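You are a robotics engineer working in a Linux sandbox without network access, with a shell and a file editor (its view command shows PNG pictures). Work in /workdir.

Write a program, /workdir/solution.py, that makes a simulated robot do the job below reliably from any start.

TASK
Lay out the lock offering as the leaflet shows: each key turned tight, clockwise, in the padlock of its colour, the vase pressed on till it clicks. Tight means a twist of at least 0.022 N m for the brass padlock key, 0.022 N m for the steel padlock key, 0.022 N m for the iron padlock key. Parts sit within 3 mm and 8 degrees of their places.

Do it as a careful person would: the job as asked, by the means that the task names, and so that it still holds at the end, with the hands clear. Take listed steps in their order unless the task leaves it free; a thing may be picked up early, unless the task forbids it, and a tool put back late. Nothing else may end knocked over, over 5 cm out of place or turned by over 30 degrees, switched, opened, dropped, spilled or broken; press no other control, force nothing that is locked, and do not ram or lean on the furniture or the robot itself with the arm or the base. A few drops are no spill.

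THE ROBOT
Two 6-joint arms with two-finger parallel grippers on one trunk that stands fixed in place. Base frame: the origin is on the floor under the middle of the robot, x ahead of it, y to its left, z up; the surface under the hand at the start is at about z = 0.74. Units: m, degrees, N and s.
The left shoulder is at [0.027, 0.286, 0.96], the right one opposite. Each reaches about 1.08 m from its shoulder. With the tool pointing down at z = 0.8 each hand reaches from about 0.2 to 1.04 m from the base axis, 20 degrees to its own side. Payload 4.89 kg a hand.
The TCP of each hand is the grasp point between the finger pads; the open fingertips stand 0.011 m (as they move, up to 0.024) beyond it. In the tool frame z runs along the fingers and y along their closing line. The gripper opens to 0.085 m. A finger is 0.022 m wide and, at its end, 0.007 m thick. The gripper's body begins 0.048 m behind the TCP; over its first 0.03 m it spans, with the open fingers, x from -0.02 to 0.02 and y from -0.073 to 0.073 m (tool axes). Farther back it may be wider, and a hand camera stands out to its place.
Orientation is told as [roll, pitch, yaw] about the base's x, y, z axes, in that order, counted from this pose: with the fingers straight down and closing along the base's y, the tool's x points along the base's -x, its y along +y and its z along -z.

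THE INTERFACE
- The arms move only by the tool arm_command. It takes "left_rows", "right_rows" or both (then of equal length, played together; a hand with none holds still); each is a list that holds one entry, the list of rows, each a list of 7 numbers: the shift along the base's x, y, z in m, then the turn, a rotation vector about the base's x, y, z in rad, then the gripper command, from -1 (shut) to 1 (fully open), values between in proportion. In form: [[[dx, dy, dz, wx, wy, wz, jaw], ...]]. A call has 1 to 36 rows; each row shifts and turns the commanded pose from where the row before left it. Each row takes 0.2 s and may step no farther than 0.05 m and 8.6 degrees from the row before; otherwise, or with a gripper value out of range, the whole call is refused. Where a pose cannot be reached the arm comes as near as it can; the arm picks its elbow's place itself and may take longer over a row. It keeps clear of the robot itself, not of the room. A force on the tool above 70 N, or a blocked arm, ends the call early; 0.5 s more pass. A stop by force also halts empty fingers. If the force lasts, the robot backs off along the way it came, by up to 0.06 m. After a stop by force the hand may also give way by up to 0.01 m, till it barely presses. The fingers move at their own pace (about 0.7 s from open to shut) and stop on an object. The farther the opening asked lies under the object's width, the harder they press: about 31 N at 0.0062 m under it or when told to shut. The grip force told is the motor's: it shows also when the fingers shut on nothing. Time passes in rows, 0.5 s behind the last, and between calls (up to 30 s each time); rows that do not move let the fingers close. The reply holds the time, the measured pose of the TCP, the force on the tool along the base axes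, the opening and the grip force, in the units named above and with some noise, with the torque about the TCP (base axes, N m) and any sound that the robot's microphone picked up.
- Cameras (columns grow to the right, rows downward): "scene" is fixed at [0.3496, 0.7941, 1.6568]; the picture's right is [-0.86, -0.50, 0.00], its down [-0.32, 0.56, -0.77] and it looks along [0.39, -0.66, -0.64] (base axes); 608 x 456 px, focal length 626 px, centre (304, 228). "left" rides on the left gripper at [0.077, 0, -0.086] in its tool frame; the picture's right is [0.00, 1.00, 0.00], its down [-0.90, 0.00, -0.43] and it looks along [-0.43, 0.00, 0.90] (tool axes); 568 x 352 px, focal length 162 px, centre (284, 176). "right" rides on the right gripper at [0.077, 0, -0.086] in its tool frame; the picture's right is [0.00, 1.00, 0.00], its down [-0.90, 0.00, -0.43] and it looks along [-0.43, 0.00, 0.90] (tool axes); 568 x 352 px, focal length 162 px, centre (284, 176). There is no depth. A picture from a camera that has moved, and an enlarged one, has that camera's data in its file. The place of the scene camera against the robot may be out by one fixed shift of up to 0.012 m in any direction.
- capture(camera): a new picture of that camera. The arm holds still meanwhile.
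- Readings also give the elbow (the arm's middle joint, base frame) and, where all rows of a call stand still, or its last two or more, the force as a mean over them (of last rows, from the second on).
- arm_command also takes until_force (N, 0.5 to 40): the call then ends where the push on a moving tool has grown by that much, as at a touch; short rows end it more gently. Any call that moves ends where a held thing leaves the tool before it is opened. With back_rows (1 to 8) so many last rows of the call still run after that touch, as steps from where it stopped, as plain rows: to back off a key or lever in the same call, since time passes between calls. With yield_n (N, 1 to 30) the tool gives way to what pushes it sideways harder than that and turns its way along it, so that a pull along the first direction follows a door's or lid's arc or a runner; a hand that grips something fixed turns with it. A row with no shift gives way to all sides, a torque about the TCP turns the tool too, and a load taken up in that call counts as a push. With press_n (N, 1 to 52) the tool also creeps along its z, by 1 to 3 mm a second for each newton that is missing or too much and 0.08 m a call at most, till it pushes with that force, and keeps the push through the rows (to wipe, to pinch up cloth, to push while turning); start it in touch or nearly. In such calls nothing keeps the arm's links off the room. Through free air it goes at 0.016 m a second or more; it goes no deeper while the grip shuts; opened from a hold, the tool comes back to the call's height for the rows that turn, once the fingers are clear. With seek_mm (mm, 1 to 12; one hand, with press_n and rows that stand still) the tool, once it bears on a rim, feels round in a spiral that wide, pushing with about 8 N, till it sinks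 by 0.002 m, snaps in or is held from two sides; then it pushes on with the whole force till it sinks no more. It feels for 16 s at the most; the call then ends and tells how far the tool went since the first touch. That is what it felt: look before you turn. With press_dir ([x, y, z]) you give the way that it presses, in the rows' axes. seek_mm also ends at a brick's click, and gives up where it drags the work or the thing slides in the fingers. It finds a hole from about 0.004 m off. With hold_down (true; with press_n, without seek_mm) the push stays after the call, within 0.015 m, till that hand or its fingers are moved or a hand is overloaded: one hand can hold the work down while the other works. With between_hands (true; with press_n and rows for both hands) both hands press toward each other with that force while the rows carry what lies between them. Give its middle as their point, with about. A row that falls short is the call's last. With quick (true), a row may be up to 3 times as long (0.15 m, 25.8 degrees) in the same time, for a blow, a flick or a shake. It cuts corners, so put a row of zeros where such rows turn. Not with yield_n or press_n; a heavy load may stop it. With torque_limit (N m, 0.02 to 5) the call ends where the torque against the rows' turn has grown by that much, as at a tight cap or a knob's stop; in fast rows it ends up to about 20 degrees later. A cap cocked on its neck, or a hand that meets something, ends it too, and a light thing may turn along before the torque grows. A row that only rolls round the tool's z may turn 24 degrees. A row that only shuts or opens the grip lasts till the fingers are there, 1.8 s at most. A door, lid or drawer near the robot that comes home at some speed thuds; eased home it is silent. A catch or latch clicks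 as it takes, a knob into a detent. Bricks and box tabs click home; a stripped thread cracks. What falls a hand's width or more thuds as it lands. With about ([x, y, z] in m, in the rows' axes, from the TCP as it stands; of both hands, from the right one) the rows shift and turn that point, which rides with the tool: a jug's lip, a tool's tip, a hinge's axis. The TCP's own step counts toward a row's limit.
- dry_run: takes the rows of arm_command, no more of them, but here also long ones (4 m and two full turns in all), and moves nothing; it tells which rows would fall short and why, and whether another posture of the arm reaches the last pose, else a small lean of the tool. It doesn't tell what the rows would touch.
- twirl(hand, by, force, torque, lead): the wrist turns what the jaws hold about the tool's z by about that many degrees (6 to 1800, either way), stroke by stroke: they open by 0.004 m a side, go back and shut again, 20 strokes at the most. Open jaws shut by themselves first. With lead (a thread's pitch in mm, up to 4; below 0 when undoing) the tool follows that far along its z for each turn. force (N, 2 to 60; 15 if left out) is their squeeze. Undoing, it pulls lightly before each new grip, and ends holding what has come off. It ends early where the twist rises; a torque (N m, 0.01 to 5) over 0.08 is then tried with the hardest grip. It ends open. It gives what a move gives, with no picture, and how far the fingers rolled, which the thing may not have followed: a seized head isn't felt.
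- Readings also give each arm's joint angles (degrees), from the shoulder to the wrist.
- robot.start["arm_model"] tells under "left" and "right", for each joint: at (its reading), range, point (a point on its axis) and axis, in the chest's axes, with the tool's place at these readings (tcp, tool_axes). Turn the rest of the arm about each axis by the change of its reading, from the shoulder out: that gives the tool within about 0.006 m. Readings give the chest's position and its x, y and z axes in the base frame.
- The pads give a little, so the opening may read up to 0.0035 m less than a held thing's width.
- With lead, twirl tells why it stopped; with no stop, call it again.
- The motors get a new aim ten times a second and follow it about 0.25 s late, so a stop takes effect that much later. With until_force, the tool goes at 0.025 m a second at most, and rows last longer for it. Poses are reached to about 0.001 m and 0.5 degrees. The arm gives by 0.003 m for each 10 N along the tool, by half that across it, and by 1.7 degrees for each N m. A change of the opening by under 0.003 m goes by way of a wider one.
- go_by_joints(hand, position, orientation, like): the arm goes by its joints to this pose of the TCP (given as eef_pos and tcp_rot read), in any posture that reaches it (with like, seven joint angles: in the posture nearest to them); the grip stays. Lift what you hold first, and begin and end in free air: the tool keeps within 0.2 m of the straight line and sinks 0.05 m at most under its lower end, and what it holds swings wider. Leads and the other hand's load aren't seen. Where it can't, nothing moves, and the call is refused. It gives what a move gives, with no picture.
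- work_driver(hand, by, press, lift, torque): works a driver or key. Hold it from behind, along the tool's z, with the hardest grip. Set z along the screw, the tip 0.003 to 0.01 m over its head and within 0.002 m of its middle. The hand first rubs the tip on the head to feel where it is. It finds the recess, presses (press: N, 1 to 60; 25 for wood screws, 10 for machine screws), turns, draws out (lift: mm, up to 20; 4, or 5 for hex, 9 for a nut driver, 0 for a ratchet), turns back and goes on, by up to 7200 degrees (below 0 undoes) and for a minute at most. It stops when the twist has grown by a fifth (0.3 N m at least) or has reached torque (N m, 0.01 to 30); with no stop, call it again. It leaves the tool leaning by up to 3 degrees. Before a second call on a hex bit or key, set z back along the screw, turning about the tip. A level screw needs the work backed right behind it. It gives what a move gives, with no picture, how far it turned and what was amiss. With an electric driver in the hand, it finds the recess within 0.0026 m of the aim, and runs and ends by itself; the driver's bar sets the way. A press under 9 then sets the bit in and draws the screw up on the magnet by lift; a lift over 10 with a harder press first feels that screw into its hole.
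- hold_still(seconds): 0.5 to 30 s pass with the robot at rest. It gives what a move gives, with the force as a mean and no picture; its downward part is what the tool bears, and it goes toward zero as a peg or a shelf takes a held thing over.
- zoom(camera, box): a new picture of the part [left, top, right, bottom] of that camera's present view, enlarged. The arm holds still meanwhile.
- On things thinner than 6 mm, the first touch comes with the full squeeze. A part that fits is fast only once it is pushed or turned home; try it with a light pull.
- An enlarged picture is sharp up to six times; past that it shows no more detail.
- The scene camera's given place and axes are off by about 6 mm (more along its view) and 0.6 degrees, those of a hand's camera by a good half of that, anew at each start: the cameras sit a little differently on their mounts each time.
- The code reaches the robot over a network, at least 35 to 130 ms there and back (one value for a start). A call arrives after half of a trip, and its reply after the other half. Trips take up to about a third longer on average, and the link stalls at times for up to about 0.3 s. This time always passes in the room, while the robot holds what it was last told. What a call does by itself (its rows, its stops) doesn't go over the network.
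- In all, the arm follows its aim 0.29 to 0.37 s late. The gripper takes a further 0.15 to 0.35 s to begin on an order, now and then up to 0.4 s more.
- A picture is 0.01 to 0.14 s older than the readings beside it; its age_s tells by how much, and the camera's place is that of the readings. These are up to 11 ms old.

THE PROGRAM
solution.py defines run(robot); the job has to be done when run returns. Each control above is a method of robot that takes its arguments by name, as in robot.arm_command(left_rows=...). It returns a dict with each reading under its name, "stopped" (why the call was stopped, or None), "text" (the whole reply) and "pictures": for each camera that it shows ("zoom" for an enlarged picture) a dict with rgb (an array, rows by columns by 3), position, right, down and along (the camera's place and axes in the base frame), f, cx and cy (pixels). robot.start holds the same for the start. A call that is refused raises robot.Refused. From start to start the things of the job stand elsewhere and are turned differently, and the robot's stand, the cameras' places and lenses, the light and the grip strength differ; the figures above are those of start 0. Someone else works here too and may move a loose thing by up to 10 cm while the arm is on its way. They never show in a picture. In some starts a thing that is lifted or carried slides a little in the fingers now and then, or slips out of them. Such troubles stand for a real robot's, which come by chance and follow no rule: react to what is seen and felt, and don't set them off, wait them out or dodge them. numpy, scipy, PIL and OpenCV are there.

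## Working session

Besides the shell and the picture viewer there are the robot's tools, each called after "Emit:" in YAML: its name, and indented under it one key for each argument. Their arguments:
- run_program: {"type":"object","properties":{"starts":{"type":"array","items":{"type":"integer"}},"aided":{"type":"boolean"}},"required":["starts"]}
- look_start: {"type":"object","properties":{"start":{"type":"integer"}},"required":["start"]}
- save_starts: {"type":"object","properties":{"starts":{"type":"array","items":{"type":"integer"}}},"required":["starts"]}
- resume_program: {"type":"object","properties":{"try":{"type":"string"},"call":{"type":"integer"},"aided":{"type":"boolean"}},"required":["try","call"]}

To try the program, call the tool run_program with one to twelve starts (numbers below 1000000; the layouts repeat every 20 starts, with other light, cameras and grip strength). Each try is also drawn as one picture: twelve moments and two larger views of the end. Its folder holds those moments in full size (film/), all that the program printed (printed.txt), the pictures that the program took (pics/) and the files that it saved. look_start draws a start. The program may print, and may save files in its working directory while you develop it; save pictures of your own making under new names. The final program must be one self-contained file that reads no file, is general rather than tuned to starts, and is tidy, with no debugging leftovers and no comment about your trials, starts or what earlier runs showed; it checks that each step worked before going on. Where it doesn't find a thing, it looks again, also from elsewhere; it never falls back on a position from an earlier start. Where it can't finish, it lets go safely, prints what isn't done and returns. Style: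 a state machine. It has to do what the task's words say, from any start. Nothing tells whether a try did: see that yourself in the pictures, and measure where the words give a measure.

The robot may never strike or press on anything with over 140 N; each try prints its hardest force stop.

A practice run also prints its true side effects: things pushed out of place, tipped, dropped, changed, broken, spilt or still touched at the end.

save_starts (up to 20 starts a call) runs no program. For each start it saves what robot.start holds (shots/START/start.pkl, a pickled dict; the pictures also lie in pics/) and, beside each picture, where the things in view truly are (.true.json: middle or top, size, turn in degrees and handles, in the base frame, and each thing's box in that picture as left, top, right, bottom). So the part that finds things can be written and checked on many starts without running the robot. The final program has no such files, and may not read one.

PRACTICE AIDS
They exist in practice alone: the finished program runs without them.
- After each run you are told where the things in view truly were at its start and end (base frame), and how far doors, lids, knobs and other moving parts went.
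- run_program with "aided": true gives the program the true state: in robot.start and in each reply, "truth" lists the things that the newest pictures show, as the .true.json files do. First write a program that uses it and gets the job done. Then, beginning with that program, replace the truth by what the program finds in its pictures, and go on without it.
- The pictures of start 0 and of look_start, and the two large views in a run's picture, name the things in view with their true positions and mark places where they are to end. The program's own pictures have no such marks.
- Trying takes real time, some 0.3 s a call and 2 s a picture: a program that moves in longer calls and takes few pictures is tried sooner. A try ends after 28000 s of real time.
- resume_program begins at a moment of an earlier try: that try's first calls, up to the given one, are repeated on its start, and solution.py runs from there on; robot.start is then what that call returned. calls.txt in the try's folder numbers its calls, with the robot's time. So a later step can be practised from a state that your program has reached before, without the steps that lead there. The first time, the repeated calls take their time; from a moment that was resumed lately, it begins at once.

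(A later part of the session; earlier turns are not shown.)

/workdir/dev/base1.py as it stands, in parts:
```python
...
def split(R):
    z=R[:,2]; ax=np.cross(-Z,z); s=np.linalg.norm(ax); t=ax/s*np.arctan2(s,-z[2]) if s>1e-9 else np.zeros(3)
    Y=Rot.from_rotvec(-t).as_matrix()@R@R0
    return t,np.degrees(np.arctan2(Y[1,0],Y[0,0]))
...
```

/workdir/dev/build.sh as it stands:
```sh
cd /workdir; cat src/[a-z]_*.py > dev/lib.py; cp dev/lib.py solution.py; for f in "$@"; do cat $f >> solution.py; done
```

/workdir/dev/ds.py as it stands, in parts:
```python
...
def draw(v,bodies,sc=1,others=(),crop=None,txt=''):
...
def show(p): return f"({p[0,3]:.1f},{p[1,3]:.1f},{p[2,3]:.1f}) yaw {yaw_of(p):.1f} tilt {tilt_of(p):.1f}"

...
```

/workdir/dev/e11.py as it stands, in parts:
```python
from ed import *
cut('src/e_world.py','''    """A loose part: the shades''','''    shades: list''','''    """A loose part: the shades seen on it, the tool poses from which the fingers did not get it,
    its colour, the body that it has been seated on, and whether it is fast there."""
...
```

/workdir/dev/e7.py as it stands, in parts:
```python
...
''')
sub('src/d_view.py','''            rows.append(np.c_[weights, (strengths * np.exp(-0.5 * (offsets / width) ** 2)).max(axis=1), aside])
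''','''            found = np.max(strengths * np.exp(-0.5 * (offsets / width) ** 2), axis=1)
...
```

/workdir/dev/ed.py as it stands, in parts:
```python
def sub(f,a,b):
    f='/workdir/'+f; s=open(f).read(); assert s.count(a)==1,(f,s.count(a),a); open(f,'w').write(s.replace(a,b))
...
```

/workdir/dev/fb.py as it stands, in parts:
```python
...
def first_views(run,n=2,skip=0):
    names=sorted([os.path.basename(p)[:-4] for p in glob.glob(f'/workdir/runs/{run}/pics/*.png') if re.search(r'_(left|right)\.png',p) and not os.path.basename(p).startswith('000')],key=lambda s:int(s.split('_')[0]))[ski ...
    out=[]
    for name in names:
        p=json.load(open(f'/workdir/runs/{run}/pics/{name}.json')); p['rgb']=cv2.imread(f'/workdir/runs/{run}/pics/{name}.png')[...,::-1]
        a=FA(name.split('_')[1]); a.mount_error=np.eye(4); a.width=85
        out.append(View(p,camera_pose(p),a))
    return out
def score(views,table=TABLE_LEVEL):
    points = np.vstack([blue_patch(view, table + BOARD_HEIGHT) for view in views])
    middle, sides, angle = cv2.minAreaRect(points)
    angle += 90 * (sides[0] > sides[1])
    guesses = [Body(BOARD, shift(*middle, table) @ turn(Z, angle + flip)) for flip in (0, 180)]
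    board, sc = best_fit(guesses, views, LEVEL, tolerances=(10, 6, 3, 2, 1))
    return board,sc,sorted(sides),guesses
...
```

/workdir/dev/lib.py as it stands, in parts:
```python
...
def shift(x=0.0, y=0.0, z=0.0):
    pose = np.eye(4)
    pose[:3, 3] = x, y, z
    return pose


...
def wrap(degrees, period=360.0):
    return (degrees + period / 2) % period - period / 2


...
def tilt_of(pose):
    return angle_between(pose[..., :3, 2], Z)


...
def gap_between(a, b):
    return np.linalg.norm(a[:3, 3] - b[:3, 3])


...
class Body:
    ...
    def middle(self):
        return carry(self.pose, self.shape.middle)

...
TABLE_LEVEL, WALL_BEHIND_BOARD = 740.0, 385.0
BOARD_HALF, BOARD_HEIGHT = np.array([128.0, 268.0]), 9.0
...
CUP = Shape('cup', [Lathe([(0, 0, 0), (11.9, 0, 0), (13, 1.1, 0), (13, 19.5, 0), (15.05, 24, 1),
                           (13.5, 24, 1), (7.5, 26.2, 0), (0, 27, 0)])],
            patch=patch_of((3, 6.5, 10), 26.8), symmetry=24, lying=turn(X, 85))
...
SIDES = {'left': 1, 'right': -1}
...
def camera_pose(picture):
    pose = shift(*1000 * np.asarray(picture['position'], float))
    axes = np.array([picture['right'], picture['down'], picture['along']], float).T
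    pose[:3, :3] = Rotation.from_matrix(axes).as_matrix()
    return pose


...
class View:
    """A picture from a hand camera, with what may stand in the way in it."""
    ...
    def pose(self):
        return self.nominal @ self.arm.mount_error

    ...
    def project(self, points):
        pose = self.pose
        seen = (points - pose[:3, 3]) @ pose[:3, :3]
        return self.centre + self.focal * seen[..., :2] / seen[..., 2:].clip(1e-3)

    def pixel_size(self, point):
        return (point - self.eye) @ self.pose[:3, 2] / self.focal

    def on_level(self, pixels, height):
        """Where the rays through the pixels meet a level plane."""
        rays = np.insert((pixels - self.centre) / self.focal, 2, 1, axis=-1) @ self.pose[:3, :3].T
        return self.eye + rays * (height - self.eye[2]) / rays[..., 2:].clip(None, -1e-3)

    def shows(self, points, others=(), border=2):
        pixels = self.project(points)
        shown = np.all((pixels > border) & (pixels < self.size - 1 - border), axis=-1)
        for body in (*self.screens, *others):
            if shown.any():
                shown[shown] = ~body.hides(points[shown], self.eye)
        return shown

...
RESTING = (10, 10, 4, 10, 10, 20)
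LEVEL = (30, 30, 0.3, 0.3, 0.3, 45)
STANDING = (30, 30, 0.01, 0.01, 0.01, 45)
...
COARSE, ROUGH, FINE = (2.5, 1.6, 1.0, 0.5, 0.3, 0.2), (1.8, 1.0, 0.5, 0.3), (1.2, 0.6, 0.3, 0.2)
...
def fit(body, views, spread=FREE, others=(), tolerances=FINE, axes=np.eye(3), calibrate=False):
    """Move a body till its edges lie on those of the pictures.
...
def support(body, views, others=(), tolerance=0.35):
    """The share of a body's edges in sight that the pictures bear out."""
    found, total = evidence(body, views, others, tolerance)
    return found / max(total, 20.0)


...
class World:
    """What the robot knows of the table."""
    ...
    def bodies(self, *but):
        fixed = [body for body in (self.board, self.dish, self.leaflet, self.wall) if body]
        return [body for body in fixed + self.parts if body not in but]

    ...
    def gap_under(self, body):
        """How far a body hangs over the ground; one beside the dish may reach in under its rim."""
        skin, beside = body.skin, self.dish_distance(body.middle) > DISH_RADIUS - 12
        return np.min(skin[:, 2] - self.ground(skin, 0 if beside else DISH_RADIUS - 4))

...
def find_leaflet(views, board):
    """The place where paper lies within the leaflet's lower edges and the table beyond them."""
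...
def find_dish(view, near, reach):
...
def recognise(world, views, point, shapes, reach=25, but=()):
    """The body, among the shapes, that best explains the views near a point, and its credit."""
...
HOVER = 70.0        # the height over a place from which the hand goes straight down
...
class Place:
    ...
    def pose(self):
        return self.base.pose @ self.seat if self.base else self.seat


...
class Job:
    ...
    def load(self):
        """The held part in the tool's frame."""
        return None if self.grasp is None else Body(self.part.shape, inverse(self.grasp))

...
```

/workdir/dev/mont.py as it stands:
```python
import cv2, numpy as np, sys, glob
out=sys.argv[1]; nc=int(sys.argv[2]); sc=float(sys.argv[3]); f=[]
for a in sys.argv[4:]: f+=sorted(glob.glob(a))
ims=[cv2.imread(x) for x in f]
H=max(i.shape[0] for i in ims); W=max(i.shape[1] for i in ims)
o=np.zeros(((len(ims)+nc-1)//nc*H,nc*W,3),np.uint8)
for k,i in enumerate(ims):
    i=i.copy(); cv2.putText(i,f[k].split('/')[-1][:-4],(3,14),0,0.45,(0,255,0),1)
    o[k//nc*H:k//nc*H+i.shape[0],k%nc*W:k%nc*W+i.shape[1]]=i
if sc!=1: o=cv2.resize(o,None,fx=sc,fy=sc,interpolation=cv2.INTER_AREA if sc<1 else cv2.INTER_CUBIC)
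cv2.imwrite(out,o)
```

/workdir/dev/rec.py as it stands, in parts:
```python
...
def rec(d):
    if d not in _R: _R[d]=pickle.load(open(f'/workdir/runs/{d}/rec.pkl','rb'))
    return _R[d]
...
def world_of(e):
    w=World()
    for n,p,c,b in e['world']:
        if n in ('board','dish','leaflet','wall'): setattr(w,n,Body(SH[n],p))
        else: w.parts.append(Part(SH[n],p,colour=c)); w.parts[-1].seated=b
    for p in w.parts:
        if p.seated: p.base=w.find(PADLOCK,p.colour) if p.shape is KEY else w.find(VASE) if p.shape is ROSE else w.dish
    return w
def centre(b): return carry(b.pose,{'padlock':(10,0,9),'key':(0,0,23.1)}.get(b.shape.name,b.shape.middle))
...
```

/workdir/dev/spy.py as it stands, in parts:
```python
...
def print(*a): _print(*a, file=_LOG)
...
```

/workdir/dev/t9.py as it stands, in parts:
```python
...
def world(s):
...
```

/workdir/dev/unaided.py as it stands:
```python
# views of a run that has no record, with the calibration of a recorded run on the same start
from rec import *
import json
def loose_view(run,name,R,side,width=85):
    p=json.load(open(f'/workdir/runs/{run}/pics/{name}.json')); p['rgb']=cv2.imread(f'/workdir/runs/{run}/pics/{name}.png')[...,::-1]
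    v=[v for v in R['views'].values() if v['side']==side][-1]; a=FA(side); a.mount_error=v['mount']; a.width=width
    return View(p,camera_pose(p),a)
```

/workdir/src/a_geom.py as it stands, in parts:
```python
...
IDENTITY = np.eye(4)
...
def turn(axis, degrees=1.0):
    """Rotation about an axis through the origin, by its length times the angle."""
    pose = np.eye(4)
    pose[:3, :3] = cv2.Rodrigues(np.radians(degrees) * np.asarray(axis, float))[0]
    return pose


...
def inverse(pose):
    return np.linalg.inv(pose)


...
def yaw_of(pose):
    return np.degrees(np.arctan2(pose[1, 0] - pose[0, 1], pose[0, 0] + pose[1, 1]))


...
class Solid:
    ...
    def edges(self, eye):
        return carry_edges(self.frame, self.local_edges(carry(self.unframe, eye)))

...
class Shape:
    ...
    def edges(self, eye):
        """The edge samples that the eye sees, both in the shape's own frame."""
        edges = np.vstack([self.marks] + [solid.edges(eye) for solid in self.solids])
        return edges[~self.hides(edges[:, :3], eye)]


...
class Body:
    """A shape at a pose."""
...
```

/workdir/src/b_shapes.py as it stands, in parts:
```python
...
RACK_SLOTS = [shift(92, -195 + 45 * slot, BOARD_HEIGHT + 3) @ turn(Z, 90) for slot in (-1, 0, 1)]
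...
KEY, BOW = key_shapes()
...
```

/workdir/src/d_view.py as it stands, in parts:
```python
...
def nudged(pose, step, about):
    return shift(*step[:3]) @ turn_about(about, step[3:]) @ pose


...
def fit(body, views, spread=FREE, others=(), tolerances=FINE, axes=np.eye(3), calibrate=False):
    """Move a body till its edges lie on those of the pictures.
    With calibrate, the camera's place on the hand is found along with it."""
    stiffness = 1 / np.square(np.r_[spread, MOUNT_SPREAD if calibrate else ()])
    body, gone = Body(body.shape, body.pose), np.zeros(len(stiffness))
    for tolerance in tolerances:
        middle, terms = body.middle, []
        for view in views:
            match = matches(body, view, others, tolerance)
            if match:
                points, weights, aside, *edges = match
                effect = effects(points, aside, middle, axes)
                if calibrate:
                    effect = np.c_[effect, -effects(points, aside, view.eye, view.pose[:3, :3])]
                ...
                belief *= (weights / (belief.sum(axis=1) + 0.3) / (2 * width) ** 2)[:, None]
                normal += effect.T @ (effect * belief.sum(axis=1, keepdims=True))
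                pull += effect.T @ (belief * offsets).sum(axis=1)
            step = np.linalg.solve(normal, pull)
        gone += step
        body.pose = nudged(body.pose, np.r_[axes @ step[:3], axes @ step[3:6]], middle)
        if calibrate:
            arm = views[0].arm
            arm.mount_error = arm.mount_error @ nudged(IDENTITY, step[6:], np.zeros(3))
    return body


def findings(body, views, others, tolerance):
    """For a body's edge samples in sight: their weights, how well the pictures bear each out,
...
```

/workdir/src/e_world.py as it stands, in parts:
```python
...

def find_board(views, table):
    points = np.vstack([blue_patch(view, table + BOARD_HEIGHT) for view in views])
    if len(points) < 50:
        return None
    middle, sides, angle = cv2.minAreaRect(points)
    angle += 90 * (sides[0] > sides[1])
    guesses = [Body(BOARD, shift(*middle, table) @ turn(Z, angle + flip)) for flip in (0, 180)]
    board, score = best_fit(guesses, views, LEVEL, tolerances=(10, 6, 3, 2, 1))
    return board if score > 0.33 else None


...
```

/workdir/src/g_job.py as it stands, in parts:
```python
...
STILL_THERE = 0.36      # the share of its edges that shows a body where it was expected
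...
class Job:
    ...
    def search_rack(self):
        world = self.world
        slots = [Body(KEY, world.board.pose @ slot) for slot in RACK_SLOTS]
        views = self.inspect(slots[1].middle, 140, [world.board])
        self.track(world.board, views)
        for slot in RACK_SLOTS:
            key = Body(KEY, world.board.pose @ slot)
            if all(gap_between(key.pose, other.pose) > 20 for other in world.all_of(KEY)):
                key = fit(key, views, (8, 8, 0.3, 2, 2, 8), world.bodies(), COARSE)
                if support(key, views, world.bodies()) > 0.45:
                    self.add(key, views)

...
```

View /tmp/m253.png

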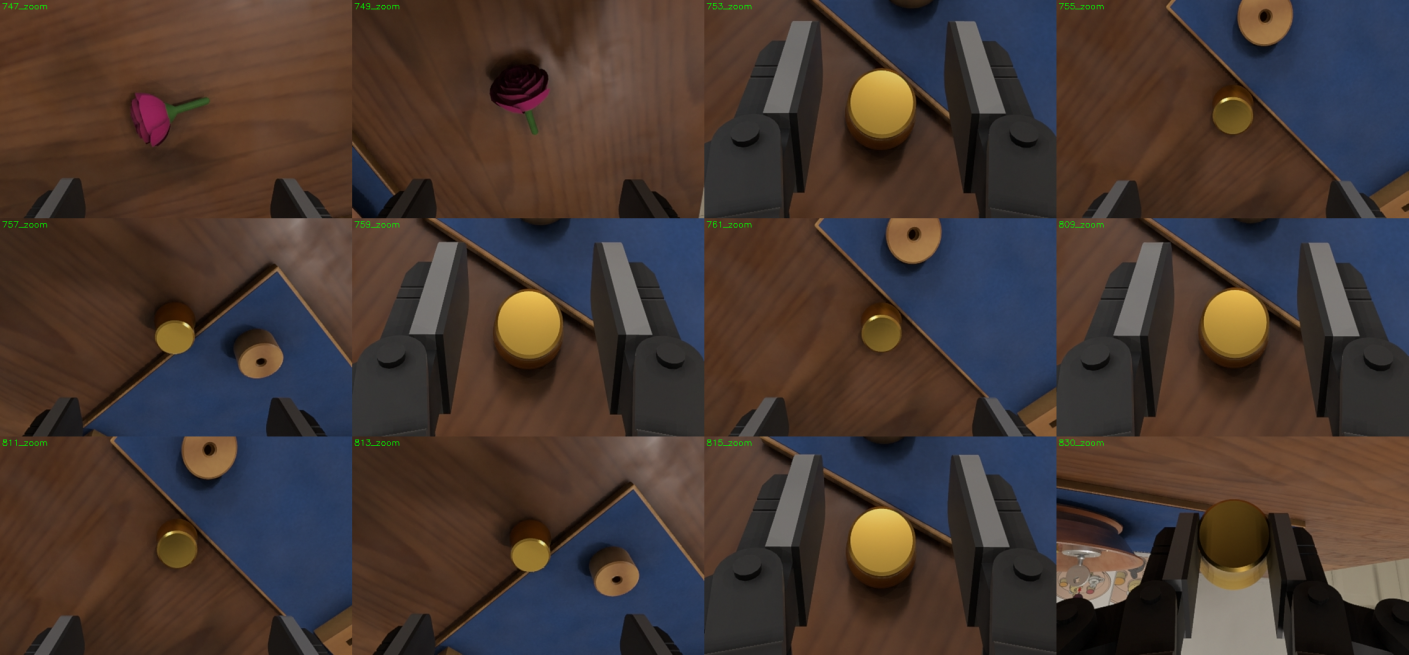

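```bash
cd /workdir/dev && grep -n "def gap_between" -A6 ../src/a_geom.py; grep -n "def cup_shape\|^CUP" -A8 ../src/b_shapes.py | head -40; cat > raw.py <<'EOF'
# views of an unaided run, calibrated from its own dish pictures
from fb import *
def names_of(run):
    return sorted([os.path.basename(p)[:-4] for p in glob.glob(f'/workdir/runs/{run}/pics/*.png') if not os.path.basename(p).startswith('000')],key=lambda s:int(s.split('_')[0]))
def pic(run,name):
    p=json.load(open(f'/workdir/runs/{run}/pics/{name}.json')); p['rgb']=cv2.imread(f'/workdir/runs/{run}/pics/{name}.png')[...,::-1]; return p
def mk(run,name,arm):
    p=pic(run,name); v=View(p,camera_pose(p),arm); v.name=name; return v
def opening(run,log=print):
    N=names_of(run); first=next(i for i,n in enumerate(N) if 'zoom' in n)
    wide=N[first-4:first]; arms={s:FA(s) for s in SIDES}
    W=[mk(run,n,arms[n.split('_')[1]]) for n in wide]
    board,sc,_,_=score(W)
    near=np.r_[board.pose[:2,3],749]
    view=min(W,key=lambda view: np.linalg.norm(view.project(near) - view.size * (0.5, 0.3)))
    dish,ds=find_dish(view,near,140)
    order=[wide[-1].split('_')[1]]; order+=[s for s in SIDES if s not in order]; sup=[]
    for k,s in enumerate(order):
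        vs=[mk(run,n,arms[s]) for n in N[first+5*k:first+5*k+5]]
        for tol in ((5,3.5,2.5,1.6),COARSE): dish=fit(dish,vs,STANDING,(),tol,calibrate=True)
        sup.append(support(dish,vs))
    w=World(); w.dish=dish; w.board=fit(board,W,LEVEL,[dish],(3,2,1)); w.leaflet=find_leaflet(W,w.board)
    vs=[mk(run,n,arms['right']) for n in N[first+10:first+12]]
    b=fit(w.board,vs,LEVEL,[dish],COARSE); bs=support(b,vs,[dish])
    if bs>0.36: w.board=b
    ks=[support(fit(Body(KEY,w.board.pose@s),vs,(8,8,.3,2,2,8),w.bodies(),COARSE),vs,w.bodies()) for s in RACK_SLOTS]
    log(run,'board %.2f dish %.2f cal'%(sc,ds),np.round(sup,2),'rack board %.2f keys'%bs,np.round(ks,2))
    return w,arms
if __name__=='__main__':
    for d in sorted(glob.glob('/workdir/runs/03[45]_*')+glob.glob('/workdir/runs/029_*')): opening(os.path.basename(d))
EOF
OMP_NUM_THREADS=1 python3 raw.py
```

```text
75:def gap_between(a, b):
76-    return np.linalg.norm(a[:3, 3] - b[:3, 3])
77-
78-
79-def ring(radius, height, spacing=2.0, centre=(0.0, 0.0)):
80-    """Closed polyline round a level circle."""
81-    phi = np.linspace(0, 2 * np.pi, max(12, int(2 * np.pi * radius / spacing)) + 1)
104:CUP = Shape('cup', [Lathe([(0, 0, 0), (11.9, 0, 0), (13, 1.1, 0), (13, 19.5, 0), (15.05, 24, 1),
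105-                           (13.5, 24, 1), (7.5, 26.2, 0), (0, 27, 0)])],
106-            patch=patch_of((3, 6.5, 10), 26.8), symmetry=24, lying=turn(X, 85))
107-VASE = Shape('vase', [Lathe([(0, 0, 0), (11, 0, 0.6), (11, 9.7, 1), (8, 12.6, 0.3), (10.1, 18, 0),
108-                             (10.8, 23, 0), (9.1, 29, 0), (7.1, 33.5, 0), (7.1, 37, 0), (9.55, 41, 1.5),
109-                             (5.7, 41, 1), (3.15, 38.3, 1), (3.15, 19, 0), (0, 19, 0)])],
110-             patch=patch_of((7.6,), 41), symmetry=24, lying=turn(X, 92))
111-ROSE = Shape('rose', [Lathe([(0, 0, 0), (1.5, 0, 0), (2.5, 1.2, 0), (2.5, 24, 0), (5, 29, 0), (0, 29, 0)],
112-                            limb=2.0, spacing=1.2),
029_start160 board 0.54 dish 0.69 cal [0.73 0.73] rack board 0.71 keys [0.64 0.62 0.64]
029_start161 board 0.43 dish 0.55 cal [0.74 0.69] rack board 0.71 keys [0.63 0.61 0.63]
029_start162 board 0.53 dish 0.60 cal [0.72 0.75] rack board 0.70 keys [0.67 0.57 0.67]
029_start164 board 0.43 dish 0.62 cal [0.69 0.74] rack board 0.66 keys [0.66 0.59 0.66]
029_start165 board 0.45 dish 0.56 cal [0.67 0.76] rack board 0.72 keys [0.65 0.61 0.67]
029_start166 board 0.37 dish 0.64 cal [0.7  0.75] rack board 0.70 keys [0.62 0.61 0.63]
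029_start168 board 0.43 dish 0.64 cal [0.66 0.71] rack board 0.66 keys [0.67 0.61 0.64]
029_start169 board 0.35 dish 0.59 cal [0.68 0.74] rack board 0.68 keys [0.62 0.55 0.63]
029_start170 board 0.34 dish 0.58 cal [0.72 0.7 ] rack board 0.67 keys [0.65 0.53 0.58]
029_start173 board 0.37 dish 0.58 cal [0.64 0.72] rack board 0.70 keys [0.63 0.64 0.68]
029_start176 board 0.45 dish 0.57 cal [0.77 0.7 ] rack board 0.69 keys [0.63 0.59 0.64]
029_start178 board 0.42 dish 0.57 cal [0.72 0.72] rack board 0.70 keys [0.64 0.57 0.68]
034_start240 board 0.46 dish 0.57 cal [0.69 0.72] rack board 0.72 keys [0.63 0.64 0.67]
034_start241 board 0.35 dish 0.59 cal [0.7  0.74] rack board 0.65 keys [0.65 0.59 0.64]
034_start242 board 0.51 dish 0.58 cal [0.63 0.69] rack board 0.57 keys [0.57 0.5  0.58]
034_start243 board 0.41 dish 0.57 cal [0.73 0.74] rack board 0.70 keys [0.68 0.59 0.68]
034_start244 board 0.44 dish 0.64 cal [0.69 0.76] rack board 0.66 keys [0.66 0.6  0.7 ]
034_start245 board 0.53 dish 0.57 cal [0.73 0.71] rack board 0.70 keys [0.73 0.61 0.63]
034_start246 board 0.40 dish 0.64 cal [0.72 0.77] rack board 0.71 keys [0.64 0.62 0.66]
034_start247 board 0.38 dish 0.60 cal [0.64 0.71] rack board 0.60 keys [0.63 0.56 0.64]
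034_start248 board 0.40 dish 0.64 cal [0.7  0.76] rack board 0.64 keys [0.67 0.63 0.65]
034_start249 board 0.47 dish 0.59 cal [0.64 0.72] rack board 0.72 keys [0.69 0.6  0.62]
034_start250 board 0.43 dish 0.54 cal [0.66 0.76] rack board 0.65 keys [0.66 0.53 0.63]
034_start251 board 0.42 dish 0.55 cal [0.71 0.75] rack board 0.68 keys [0.66 0.58 0.67]
035_start252 board 0.29 dish 0.50 cal [0.67 0.67] rack board 0.62 keys [0.66 0.54 0.59]
035_start253 board 0.48 dish 0.56 cal [0.65 0.7 ] rack board 0.66 keys [0.6  0.58 0.65]
035_start254 board 0.43 dish 0.44 cal [0.69 0.69] rack board 0.68 keys [0.66 0.57 0.67]
035_start255 board 0.49 dish 0.54 cal [0.69 0.75] rack board 0.69 keys [0.66 0.64 0.69]
035_start256 board 0.48 dish 0.56 cal [0.72 0.72] rack board 0.71 keys [0.67 0.62 0.67]
035_start257 board 0.40 dish 0.62 cal [0.72 0.73] rack board 0.69 keys [0.65 0.58 0.64]
035_start258 board 0.39 dish 0.59 cal [0.72 0.77] rack board 0.66 keys [0.65 0.57 0.69]
035_start259 board 0.33 dish 0.54 cal [0.72 0.67] rack board 0.67 keys [0.6  0.6  0.63]
```

```bash
cd /workdir/dev && cat > m253.py <<'EOF'
from raw import *
run='035_start253'
w,arms=opening(run)
a=arms['right']
for trio in (('755','757','759'),('761','763','765'),('805','807','809'),('811','813','815')):
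    a.width=85; vs=[mk(run,n+'_zoom',a) for n in trio[:2]]; a.width=45; v=mk(run,trio[2]+'_zoom',a)
    pt=vs[0].on_level(vs[0].size/2,752)
    b,sc=recognise(w,vs,pt,[CUP],45)
    print(trio,show(b.pose),b.middle.round(1),'%.2f'%sc,'gap %.1f'%w.gap_under(b), 'tool tilt',tilt_of(v.tool).round(1))
    f=fit(b,[v],LEVEL,w.bodies(),COARSE); print('   one view',show(f.pose),f.middle.round(1),'%.2f'%support(f,[v],w.bodies()),'was %.2f'%support(b,[v],w.bodies()))
    g=fit(b,vs+[v],RESTING,w.bodies(),COARSE); print('   three',show(g.pose),g.middle.round(1),[round(support(g,[x],w.bodies()),2) for x in vs+[v]])
    if trio[0]=='755': cv2.imwrite('/tmp/o.png',np.hstack([draw(x,[y],1) for x,y in ((vs[0],b),(vs[1],b),(v,f))]))
EOF
OMP_NUM_THREADS=1 python3 m253.py
```

```text
035_start253 board 0.48 dish 0.56 cal [0.65 0.7 ] rack board 0.66 keys [0.6  0.58 0.65]
('755', '757', '759') (780.1,-220.6,766.4) yaw 59.8 tilt 178.1 [ 780.5 -220.8  752.9] 0.49 gap 0.0 tool tilt 130.1
   one view (780.5,-220.6,766.4) yaw 25.3 tilt 178.2 [ 780.6 -220.9  752.9] 0.70 was 0.59
   three (780.6,-220.9,766.6) yaw 1.0 tilt 179.3 [ 780.7 -221.   753.1] [np.float64(0.65), np.float64(0.52), np.float64(0.75)]
('761', '763', '765') (780.4,-220.7,766.4) yaw 90.0 tilt 178.4 [ 780.8 -220.7  752.9] 0.54 gap 0.0 tool tilt 129.6
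   one view (780.5,-220.7,766.4) yaw 66.5 tilt 178.6 [ 780.8 -220.8  752.9] 0.64 was 0.59
   three (780.9,-220.8,766.6) yaw -14.8 tilt 179.8 [ 780.9 -220.8  753.1] [np.float64(0.67), np.float64(0.62), np.float64(0.75)]
('805', '807', '809') (779.7,-220.2,766.6) yaw 54.2 tilt 176.9 [ 780.3 -220.6  753.1] 0.52 gap 0.0 tool tilt 130.8
   one view (781.1,-221.8,766.5) yaw 32.3 tilt 176.9 [ 781.5 -222.5  753.1] 0.66 was 0.57
   three (780.7,-220.9,766.5) yaw -5.3 tilt 179.3 [ 780.7 -221.   753. ] [np.float64(0.72), np.float64(0.45), np.float64(0.75)]
('811', '813', '815') (780.4,-220.5,766.4) yaw 67.0 tilt 178.4 [ 780.7 -220.6  752.9] 0.51 gap 0.0 tool tilt 128.0
   one view (780.6,-220.6,766.4) yaw 28.7 tilt 178.5 [ 780.8 -220.9  752.9] 0.69 was 0.58
   three (780.7,-220.5,766.7) yaw -15.4 tilt 178.5 [ 780.8 -220.8  753.2] [np.float64(0.75), np.float64(0.54), np.float64(0.72)]
```

View /tmp/o.png

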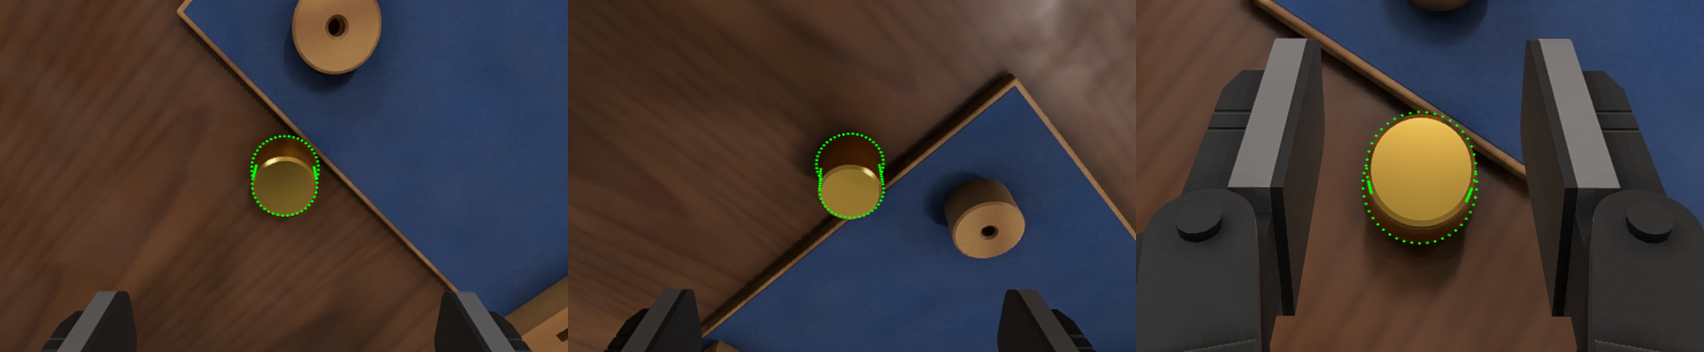

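```bash
cd /workdir/dev && cat ed.py; grep -n "symmetry" ../src/*.py; cat > /tmp/e1.py <<'EOF'
import sys; sys.path.insert(0,'/workdir/dev')
from ed import *
sub('src/e_world.py',"""    return board if score > 0.33 else None
""","""    whole = np.allclose(sorted(sides), 2 * BOARD_HALF, atol=25)
    return board if whole or score > 0.33 else None
""")
sub('src/e_world.py',"""def find_board(views, table):
""",'''def find_board(views, table):
    """The board, if the blue felt has its size or the views bear out its edges."""
''')
sub('src/d_view.py',"""    body, gone = Body(body.shape, body.pose), np.zeros(len(stiffness))
""","""    start, body, gone = body.pose, Body(body.shape, body.pose), np.zeros(len(stiffness))
""")
sub('src/d_view.py',"""            arm.mount_error = arm.mount_error @ nudged(IDENTITY, step[6:], np.zeros(3))
    return body
""","""            arm.mount_error = arm.mount_error @ nudged(IDENTITY, step[6:], np.zeros(3))
    if body.shape.symmetry == 24:
        body.pose = body.pose @ turn(Z, -yaw_of(inverse(start) @ body.pose))
    return body
""")
sub('src/d_view.py','''    """Move a body till its edges lie on those of the pictures.
''','''    """Move a body till its edges lie on those of the pictures; a round one is not spun about its axis.
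''')
EOF
python3 /tmp/e1.py && cd .. && sh dev/build.sh && cd dev && OMP_NUM_THREADS=1 python3 m253.py; grep -n "def yaw_of" -A4 ../src/a_geom.py; ls ../runs | cut -c1-3 | sort | uniq -c | tail -18
```

```text
def sub(f,a,b):
    f='/workdir/'+f; s=open(f).read(); assert s.count(a)==1,(f,s.count(a),a); open(f,'w').write(s.replace(a,b))
def cut(f,start,end,new):
    """replace from start up to (not including) end"""
    f='/workdir/'+f; s=open(f).read(); assert s.count(start)==1,(f,s.count(start),start); i=s.index(start); j=s.index(end,i+1) if end else len(s); open(f,'w').write(s[:i]+new+s[j:])
../src/a_geom.py:256:    in symmetry turns about z, lying turns it onto its side, and tints picks its colours out."""
../src/a_geom.py:258:    def __init__(self, name, solids, marks=(), patch=None, symmetry=1, lying=IDENTITY, tints=None):
../src/a_geom.py:260:        self.symmetry, self.lying, self.tints = symmetry, lying, tints
../src/a_geom.py:261:        self.like_turns = np.array([turn(Z, 360 * k / symmetry) for k in range(symmetry)])
../src/b_shapes.py:69:            Shape('padlock', [body], [hole], symmetry=24))
../src/b_shapes.py:83:    return (Shape('key', [bow, shaft, bit], marks, patch, symmetry=2, lying=turn(X, 94)),
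../src/b_shapes.py:106:            patch=patch_of((3, 6.5, 10), 26.8), symmetry=24, lying=turn(X, 85))
../src/b_shapes.py:110:             patch=patch_of((7.6,), 41), symmetry=24, lying=turn(X, 92))
../src/b_shapes.py:115:             symmetry=24, lying=turn(X, 66), tints=rose_tints)
../src/e_world.py:174:    if shape.symmetry > 2 and tilt_of(pose) > 14:
../src/f_plan.py:249:        return resting_places(part.shape, spot, IDENTITY, 1 if part.shape.symmetry > 2 else 12)
../src/g_job.py:446:        turned = wrap(yaw_of(offset), 360 / part.shape.symmetry) if part.shape.symmetry < 24 else 0.0
../src/g_job.py:696:            turned = part.shape.symmetry < 24 and abs(yaw_of(seen.pose @ inverse(part.pose))) > 4
035_start253 board 0.48 dish 0.56 cal [0.65 0.7 ] rack board 0.66 keys [0.6  0.58 0.65]
('755', '757', '759') (780.1,-220.6,766.4) yaw 59.8 tilt 178.1 [ 780.5 -220.8  752.9] 0.49 gap 0.0 tool tilt 130.1
   one view (780.5,-220.6,766.4) yaw -7.0 tilt 178.2 [ 780.6 -220.9  752.9] 0.68 was 0.59
   three (780.6,-220.9,766.6) yaw 1.0 tilt 179.3 [ 780.7 -221.   753.1] [np.float64(0.65), np.float64(0.52), np.float64(0.75)]
('761', '763', '765') (780.4,-220.7,766.4) yaw 90.0 tilt 178.4 [ 780.8 -220.7  752.9] 0.54 gap 0.0 tool tilt 129.6
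   one view (780.5,-220.7,766.4) yaw 46.1 tilt 178.6 [ 780.8 -220.8  752.9] 0.66 was 0.59
   three (780.9,-220.8,766.6) yaw -14.8 tilt 179.8 [ 780.9 -220.8  753.1] [np.float64(0.66), np.float64(0.62), np.float64(0.75)]
('805', '807', '809') (779.7,-220.2,766.6) yaw 54.2 tilt 176.9 [ 780.3 -220.6  753.1] 0.52 gap 0.0 tool tilt 130.8
   one view (781.2,-221.8,766.5) yaw 9.1 tilt 176.9 [ 781.5 -222.4  753.1] 0.64 was 0.57
   three (780.7,-220.9,766.5) yaw -4.8 tilt 179.3 [ 780.7 -221.   753. ] [np.float64(0.71), np.float64(0.45), np.float64(0.74)]
('811', '813', '815') (780.5,-220.5,766.4) yaw 76.0 tilt 178.7 [ 780.8 -220.6  752.9] 0.50 gap 0.0 tool tilt 128.0
   one view (780.7,-220.6,766.4) yaw -17.3 tilt 178.7 [ 780.8 -220.9  752.9] 0.70 was 0.54
   three (780.7,-220.5,766.8) yaw -20.8 tilt 178.5 [ 780.8 -220.8  753.3] [np.float64(0.75), np.float64(0.54), np.float64(0.71)]
62:def yaw_of(pose):
63-    return np.degrees(np.arctan2(pose[1, 0] - pose[0, 1], pose[0, 0] + pose[1, 1]))
64-
65-
66-def tilt_of(pose):
      8 018
      8 019
      9 020
      1 021
      1 022
      6 023
      1 024
      9 025
      4 026
     12 027
      1 028
     12 029
      2 030
     12 031
      6 032
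     12 033
     12 034
      8 035
```

```bash
cd /workdir/dev && cp lib.py /tmp/lib_new.py && cp clean_034.py lib.py && cat > m253.py <<'EOF'
from raw import *
run='035_start253'
w,arms=opening(run)
a=arms['right']
N=[n for n in names_of(run) if 753<=int(n[:3])<=815]
print(len(N))
for i in range(1,len(N)-2,3):
    trio=N[i:i+3]
    a.width=85; vs=[mk(run,n,a) for n in trio[:2]]; a.width=45; v=mk(run,trio[2],a)
    pt=vs[0].on_level(vs[0].size/2,752)
    b,sc=recognise(w,vs,pt,[CUP],45)
    planned=shift(z=-HOVER)@v.tool
    f=fit(b,[v],LEVEL,w.bodies(),COARSE)
    tool=f.pose@inverse(b.pose)@planned
    print(trio[0][:3],b.middle.round(1),'tilt %.1f'%tilt_of(b.pose),'| planned tcp',planned[:3,3].round(1),'| spin %.1f'%yaw_of(inverse(b.pose)@f.pose),'shift %.1f'%np.linalg.norm(f.middle-b.middle),'tcp moves %.1f'%gap_between(tool,planned))
EOF
OMP_NUM_THREADS=1 python3 m253.py; cp /tmp/lib_new.py lib.py; sed -n 1,135p ../src/f_plan.py
```

```text
035_start253 board 0.48 dish 0.56 cal [0.65 0.7 ] rack board 0.66 keys [0.6  0.58 0.65]
31
755 [ 780.5 -220.8  752.9] tilt 178.1 | planned tcp [ 788.  -233.   771.1] | spin 32.2 shift 0.2 tcp moves 7.8
761 [ 780.8 -220.7  752.9] tilt 178.4 | planned tcp [ 788.8 -233.2  770.1] | spin 20.4 shift 0.1 tcp moves 5.2
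767 [ 780.9 -220.6  752.9] tilt 178.4 | planned tcp [ 790.6 -233.3  771.4] | spin 38.0 shift 1.8 tcp moves 10.3
773 [ 780.7 -220.6  752.9] tilt 178.3 | planned tcp [ 790.  -234.4  770.5] | spin 42.6 shift 0.4 tcp moves 12.0
780 [ 780.7 -220.7  753. ] tilt 178.0 | planned tcp [ 788.2 -232.2  771.3] | spin 27.2 shift 0.2 tcp moves 6.5
786 [ 780.6 -220.8  752.9] tilt 178.8 | planned tcp [ 790.6 -232.5  770.4] | spin -37.0 shift 0.4 tcp moves 9.9
792 [ 780.5 -220.7  752.9] tilt 178.4 | planned tcp [ 792. -233.  771.] | spin 44.7 shift 1.7 tcp moves 12.5
798 [ 780.6 -220.7  753. ] tilt 177.8 | planned tcp [ 788.2 -232.   771.7] | spin 24.7 shift 0.2 tcp moves 6.0
805 [ 780.3 -220.6  753.1] tilt 176.9 | planned tcp [ 787.7 -233.4  771.8] | spin 21.4 shift 2.2 tcp moves 5.4
811 [ 780.7 -220.6  752.9] tilt 178.4 | planned tcp [ 788.9 -233.6  771. ] | spin 35.3 shift 0.2 tcp moves 9.3
# --------------------------------------------------------------------------- planning

HOVER = 70.0        # the height over a place from which the hand goes straight down
LEAST_ROOM = 1.2    # the smallest gap that the hand leaves to anything
MOST_LEAN = 68.0
SPARE_COST = 4.0    # of a hold that is used only where no good one is clear


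@dataclass(frozen=True)
class Hold:
    """A way to take a shape between the pads: the height of the gripped place on its axis, how far
    the fingertips reach beyond that, its width there, and the opening to come and go with."""
    height: float
    depth: float
    width: float
    opening: float
    cost: float = 0.0
    aside: float = 0.0          # of the gripped place from the pads' middle line
    pitch: float = 0.0          # the tool's lean from the axis that shows the shape best
    spins: tuple = (0,)         # the closing directions that differ on the shape
    slant: float = 0.0          # of the closing line from square to the shape's axis
    flat: bool = False          # the fingertips feel their way down to what the part lies on


def spare_holds(height, width, depth=4, aside=6, **options):
    """Shallow holds, also with the pads' corners, for a part that lies badly."""
    cost = SPARE_COST + 1 / depth
    return [Hold(height, depth, width, width + 7, cost + 0.3 * abs(side), side * aside, **options)
            for side in (0, -1, 1)]


FINGERTIP = Hold(0, 0, 0, 0)
ALL_ROUND = tuple(range(0, 360, 15))
KEY_BY_FACES = Hold(BOW_HEIGHT, 9, 4, 15, cost=1.0)
KEY_BY_RIM = Hold(BOW_HEIGHT, 12, 24.6, 31.5, pitch=15, spins=(90,))
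HOLDS = {
    PADLOCK: [Hold(13, 4.5, 40, 48.5, spins=ALL_ROUND), Hold(14.5, 4, 40, 48, 1.2, spins=ALL_ROUND),
              *spare_holds(9, 40, spins=ALL_ROUND), *spare_holds(3.5, 40, spins=ALL_ROUND)],
    KEY: [KEY_BY_RIM, Hold(BOW_HEIGHT, 7, 24.6, 31.5, 0.6, pitch=15, spins=(90,)), KEY_BY_FACES,
          *spare_holds(BOW_HEIGHT, 4), *spare_holds(BOW_HEIGHT, 24.6, spins=(90,)),
          *spare_holds(BOW_HEIGHT, 24.6, 1.5, 9.5, spins=(90,), flat=True),
          *spare_holds(BOW_HEIGHT, 24.6, 1.4, 9.5, spins=(90,), slant=30, flat=True),
          *spare_holds(23.1, 46.2, 1.3, 8, spins=(90,), slant=90, flat=True),
          *spare_holds(11, 5.4, 1.2, 0, spins=(60, 75, 90, 105, 120), flat=True)[:1],
          *spare_holds(3.5, 14.4, 1.1, 9, spins=(90,), flat=True)],
    CUP: [Hold(23, 12, 29.6, 38), Hold(23, 7, 29.6, 38, 0.4), Hold(23, 4, 29.6, 37, 1.0),
          Hold(23, 5, 29.6, 37, 1.5, 5), Hold(23, 5, 29.6, 37, 1.5, -5), *spare_holds(8, 27)],
    VASE: [Hold(23, 8, 21, 30), Hold(23, 4, 21, 30, 0.8),
           Hold(23, 4, 21, 30, 1.2, 5), Hold(23, 4, 21, 30, 1.2, -5),
           *spare_holds(5, 22), *spare_holds(20.5, 41, spins=(90,), slant=90)],
    ROSE: [Hold(43, 12, 35.6, 48, pitch=15), Hold(42, 6, 35.6, 47, 0.6, pitch=15),
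           Hold(38, 4, 35.6, 47, 1.5), *spare_holds(44, 35.6), *spare_holds(10, 5)],
}


@dataclass
class Place:
    """Where a part may be put: a seat in the frame of a base, or on the table if there is none.
    Coming down, the part meets the base at entry above the seat."""
    seat: np.ndarray
    base: Body = None
    entry: float = 0.0

    @property
    def pose(self):
        return self.base.pose @ self.seat if self.base else self.seat


@dataclass
class Plan:
    """An arm, a hold, the tool's pose in the part's frame, and where the part is to go."""
    cost: float
    side: str
    hold: Hold
    grasp: np.ndarray
    place: Place = None
    swing: float = 0.0


def room(world, points, radii, obstacles):
    """The least gap, up to 15, from each row of balls to the table and the obstacles."""
    radii = np.broadcast_to(radii, points.shape[:-1])
    gaps = points[..., 2] - world.table - radii
    rows, columns = np.indices(gaps.shape).reshape(2, -1)
    points, radii = points.reshape(-1, 3), radii.ravel()
    for body in obstacles:
        skin = body.skin
        near = np.arange(len(points))
        for axis in (2, 1, 0):
            low, high = skin[:, axis].min() - 15, skin[:, axis].max() + 15
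            along = points[near, axis]
            near = near[(along + radii[near] > low) & (along - radii[near] < high)]
        if len(near):
            at = rows[near], columns[near]
            gaps[at] = np.minimum(gaps[at], body.distance(points[near]) - radii[near])
    return gaps.min(axis=-1).clip(None, 15)


def arm_balls(side, tools, opening, load=None):
    """The hand, the wrist and a body held in the tool frame, as balls for each tool pose."""
    balls = hand_balls(round(opening))
    if load:
        balls = np.vstack([balls, np.insert(load.skin[::3], 3, 1.0, axis=1)])
    points = np.einsum('nij,mj->nmi', tools[:, :3, :3], balls[:, :3]) + tools[:, None, :3, 3]
    return np.concatenate([points, posture(side, tools)[3]], axis=1), np.r_[balls[:, 3], 62, 62, 62]


def lowest(side, tools, opening, load=None):
    points, radii = arm_balls(side, tools, opening, load)
    return np.min(points[..., 2] - radii, axis=1)


@lru_cache(maxsize=None)
def grasps_of(shape, hold):
    """Tool poses in the shape's frame, in rows of those that are alike to it, and each row's cost."""
    kinds = list(itertools.product(np.arange(-180, 180, 7.5), hold.spins))
    place = shift(z=hold.height) @ turn(Y, hold.slant)
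    reach = shift(hold.aside, 0, hold.depth - fingertip(hold.width))
    grasps = np.array([place @ tool_turn(spin, pitch) @ reach for pitch, spin in kinds])
    costs = np.array([hold.cost + min(abs(pitch - hold.pitch), 20) / 15 for pitch, _ in kinds])
    return shape.like_turns @ grasps[:, None], costs


def way_out(world, body):
    """The shift that takes a body beside the dish from under the rim; none if it is free."""
    beside = body.middle[2] < world.ground(body.middle, DISH_RADIUS + 60) - 3
    depth = DISH_RADIUS + 3 - world.dish_distance(body.skin).min()
    if not beside or depth < 0:
        return np.zeros(3)
    return (depth + 8) * unit((body.middle - world.dish.middle) * (1, 1, 0)) + 3 * Z


def way_costs(world, side, tools, out, hold, others, body=None):
    """What each tool pose costs; infinite unless the hand can come down at out from it,
    go there open past the body, and shut."""
```

```bash
cd /workdir/dev && OMP_NUM_THREADS=1 python3 m253.py | cut -c1-200 | awk -F'|' '{print $3}'; cat > fb2.py <<'EOF'
from raw import *
n=bad=0
for d in sorted(glob.glob('/workdir/runs/0[23]*_*')):
    run=os.path.basename(d)
    if not os.path.isdir(d+'/pics'): continue
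    v=first_views(run)
    if len(v)<2 or int(names_of(run)[0].split('_')[0])>8: continue
    b=find_board(v,TABLE_LEVEL); _,sc,sides,g=score(v); n+=1
    ok=b is not None and abs(wrap(yaw_of(b.pose)))<5
    if not ok or sc<.33 or not np.allclose(sides,2*BOARD_HALF,atol=18): print(run,ok,'%.2f'%sc,np.round(sides),None if b is None else show(b.pose))
    bad+=not ok
print(n,'runs',bad,'bad')
EOF
OMP_NUM_THREADS=1 python3 fb2.py
```

```text
 spin -0.0 shift 0.2 tcp moves 0.4
 spin -0.0 shift 0.1 tcp moves 0.1
 spin -0.0 shift 1.8 tcp moves 1.7
 spin -0.0 shift 0.4 tcp moves 0.4
 spin -0.0 shift 0.2 tcp moves 0.2
 spin -0.0 shift 0.4 tcp moves 0.6
 spin 0.0 shift 1.7 tcp moves 1.7
 spin -0.0 shift 0.2 tcp moves 0.2
 spin -0.0 shift 2.2 tcp moves 2.2
 spin 0.0 shift 0.3 tcp moves 0.3
027_start159 True 0.33 [254. 537.] (730.7,-33.6,739.7) yaw 1.1 tilt 0.8
032_start217 True 0.39 [257. 554.] (783.7,63.0,740.3) yaw -0.9 tilt 1.1
033_start234 True 0.33 [254. 535.] (727.1,65.5,739.6) yaw -0.4 tilt 0.2
104 runs 0 bad
```

```bash
cd /workdir/dev && cat > rk.py <<'EOF'
# rack: scores of empty slots, in close views taken after keys were gone
from rec import *
res=[]
for d in sorted(glob.glob('/workdir/runs/03[0-3]_*/rec.pkl')):
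    run=d.split('/')[-2]; R=pickle.load(open(d,'rb'))
    E=R['events']; 
    if not res: print([k for k in E[0]],[k for k in next(iter(R['views'].values()))])
    res.append(0); break
EOF
OMP_NUM_THREADS=1 python3 rk.py
```

```text
['kind', 'views', 'world', 'truth', 'body'] ['jpg', 'f', 'cx', 'cy', 'nominal', 'mount', 'width', 'side']
```

```bash
cd /workdir/dev && cat > rk.py <<'EOF'
# rack: scores of full and empty slots, in the views taken over the rack
from rec import *
full,empty=[],[]
for d in sorted(glob.glob('/workdir/runs/03[0-3]_*/rec.pkl')+glob.glob('/workdir/runs/02[5-8]_*/rec.pkl')):
    R=pickle.load(open(d,'rb'))
    for e in R['events']:
        if not e['truth'] or len(e['views'])<2 or not any(n=='board' for n,*_ in e['world']): continue
        w=world_of(e); vs=[view(R,n) for n in e['views'][:2] if n in R['views']]
        if len(vs)<2: continue
        keys=[1e3*np.array(t['centre']) for n,t in e['truth'].items() if 'key' in n]
        if len(keys)<3: continue
        for s in RACK_SLOTS:
            k=Body(KEY,w.board.pose@s)
            if not all(v.shows(k.middle[None],border=40)[0] and v.pixel_size(k.middle)<.6 for v in vs): continue
            others=[b for b in w.bodies() if b.shape is not KEY or gap_between(b.pose,k.pose)>20]
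            dist=min(np.linalg.norm(c-centre(k)) for c in keys)
            if 4<dist<30: continue
            f=fit(k,vs,(8,8,.3,2,2,8),others,COARSE)
            (full if dist<4 else empty).append(support(f,vs,others))
print('full',len(full),np.percentile(full,[0,5,50]).round(2) if full else ''); print('empty',len(empty),np.percentile(empty,[50,95,100]).round(2) if empty else '')
EOF
OMP_NUM_THREADS=1 timeout 550 python3 rk.py
```

```text
full 236 [0.41 0.5  0.6 ]
empty 182 [0.16 0.21 0.24]
```

```bash
cd /workdir/dev && python3 - <<'EOF'
from ed import *
sub('src/g_job.py',"if support(key, views, world.bodies()) > 0.45:","if support(key, views, world.bodies()) > STILL_THERE:")
EOF
cd .. && sh dev/build.sh; p=runs/035_start258/pics; f=$(ls $p/*.png | sort -V | tail -24 | head -20); python3 dev/mont.py /tmp/m258.png 5 0.55 $f
```

```text
(no output)
```

View /tmp/m258.png

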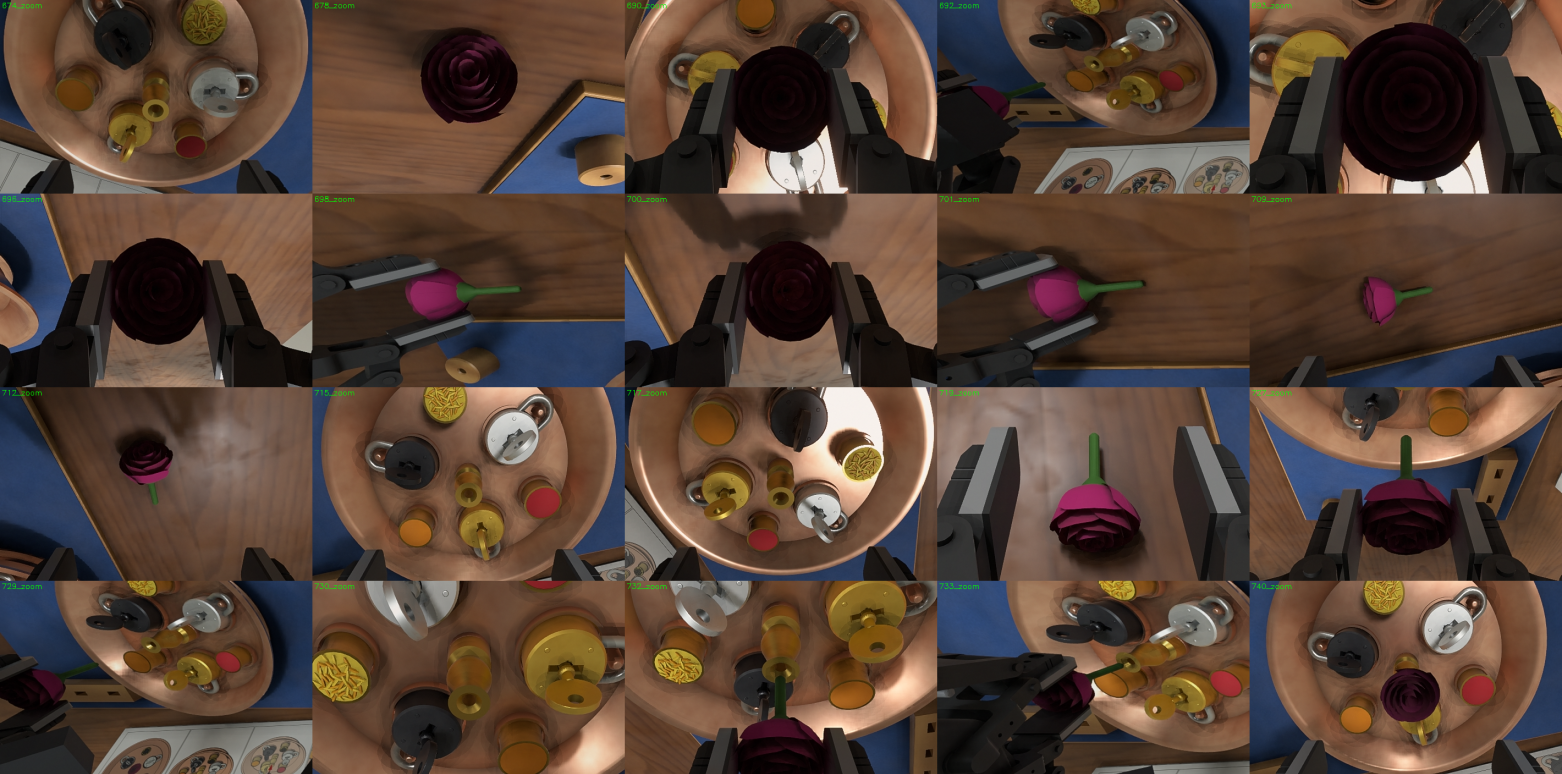

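```bash
cd /workdir && sh dev/build.sh && diff dev/clean_034.py solution.py; python3 dev/lint.py; md5sum solution.py; cd dev; OMP_NUM_THREADS=1 timeout 560 python3 r3.py 2>&1 | tail -3
```

```text
762c762
<     """Move a body till its edges lie on those of the pictures.
---
>     """Move a body till its edges lie on those of the pictures; a round one is not spun about its axis.
765c765
<     body, gone = Body(body.shape, body.pose), np.zeros(len(stiffness))
---
>     start, body, gone = body.pose, Body(body.shape, body.pose), np.zeros(len(stiffness))
790a791,792
>     if body.shape.symmetry == 24:
>         body.pose = body.pose @ turn(Z, -yaw_of(inverse(start) @ body.pose))
1009a1012
>     """The board, if the blue felt has its size or the views bear out its edges."""
1017c1020,1021
<     return board if score > 0.33 else None
---
>     whole = np.allclose(sorted(sides), 2 * BOARD_HALF, atol=25)
>     return board if whole or score > 0.33 else None
1898c1902
<                 if support(key, views, world.bodies()) > 0.45:
---
>                 if support(key, views, world.bodies()) > STILL_THERE:
unused local local_edges eye
unused survey 1831
unused verify 1926
unused choose 1989
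unused prepare 2055
unused pick 2103
unused tighten 2182
unused straighten 2213
unused recover 2226
unused review 2256
unused finish 2276
2284 lines; >110: 0 >120: []
7459729058bdae5471150d123c5c553b  solution.py
 0.42 0.42 0.43 0.44 0.44 0.45 0.45 0.46 0.47 0.47 0.47 0.5  0.54 0.54
 0.55 0.56 0.57 0.59 0.6  0.6  0.61 0.61 0.63 0.64 0.65 0.65 0.65 0.66
 0.66 0.67 0.68 0.7  0.7  0.71 0.73 0.73 0.74 0.74 0.78 0.79 0.83]
```

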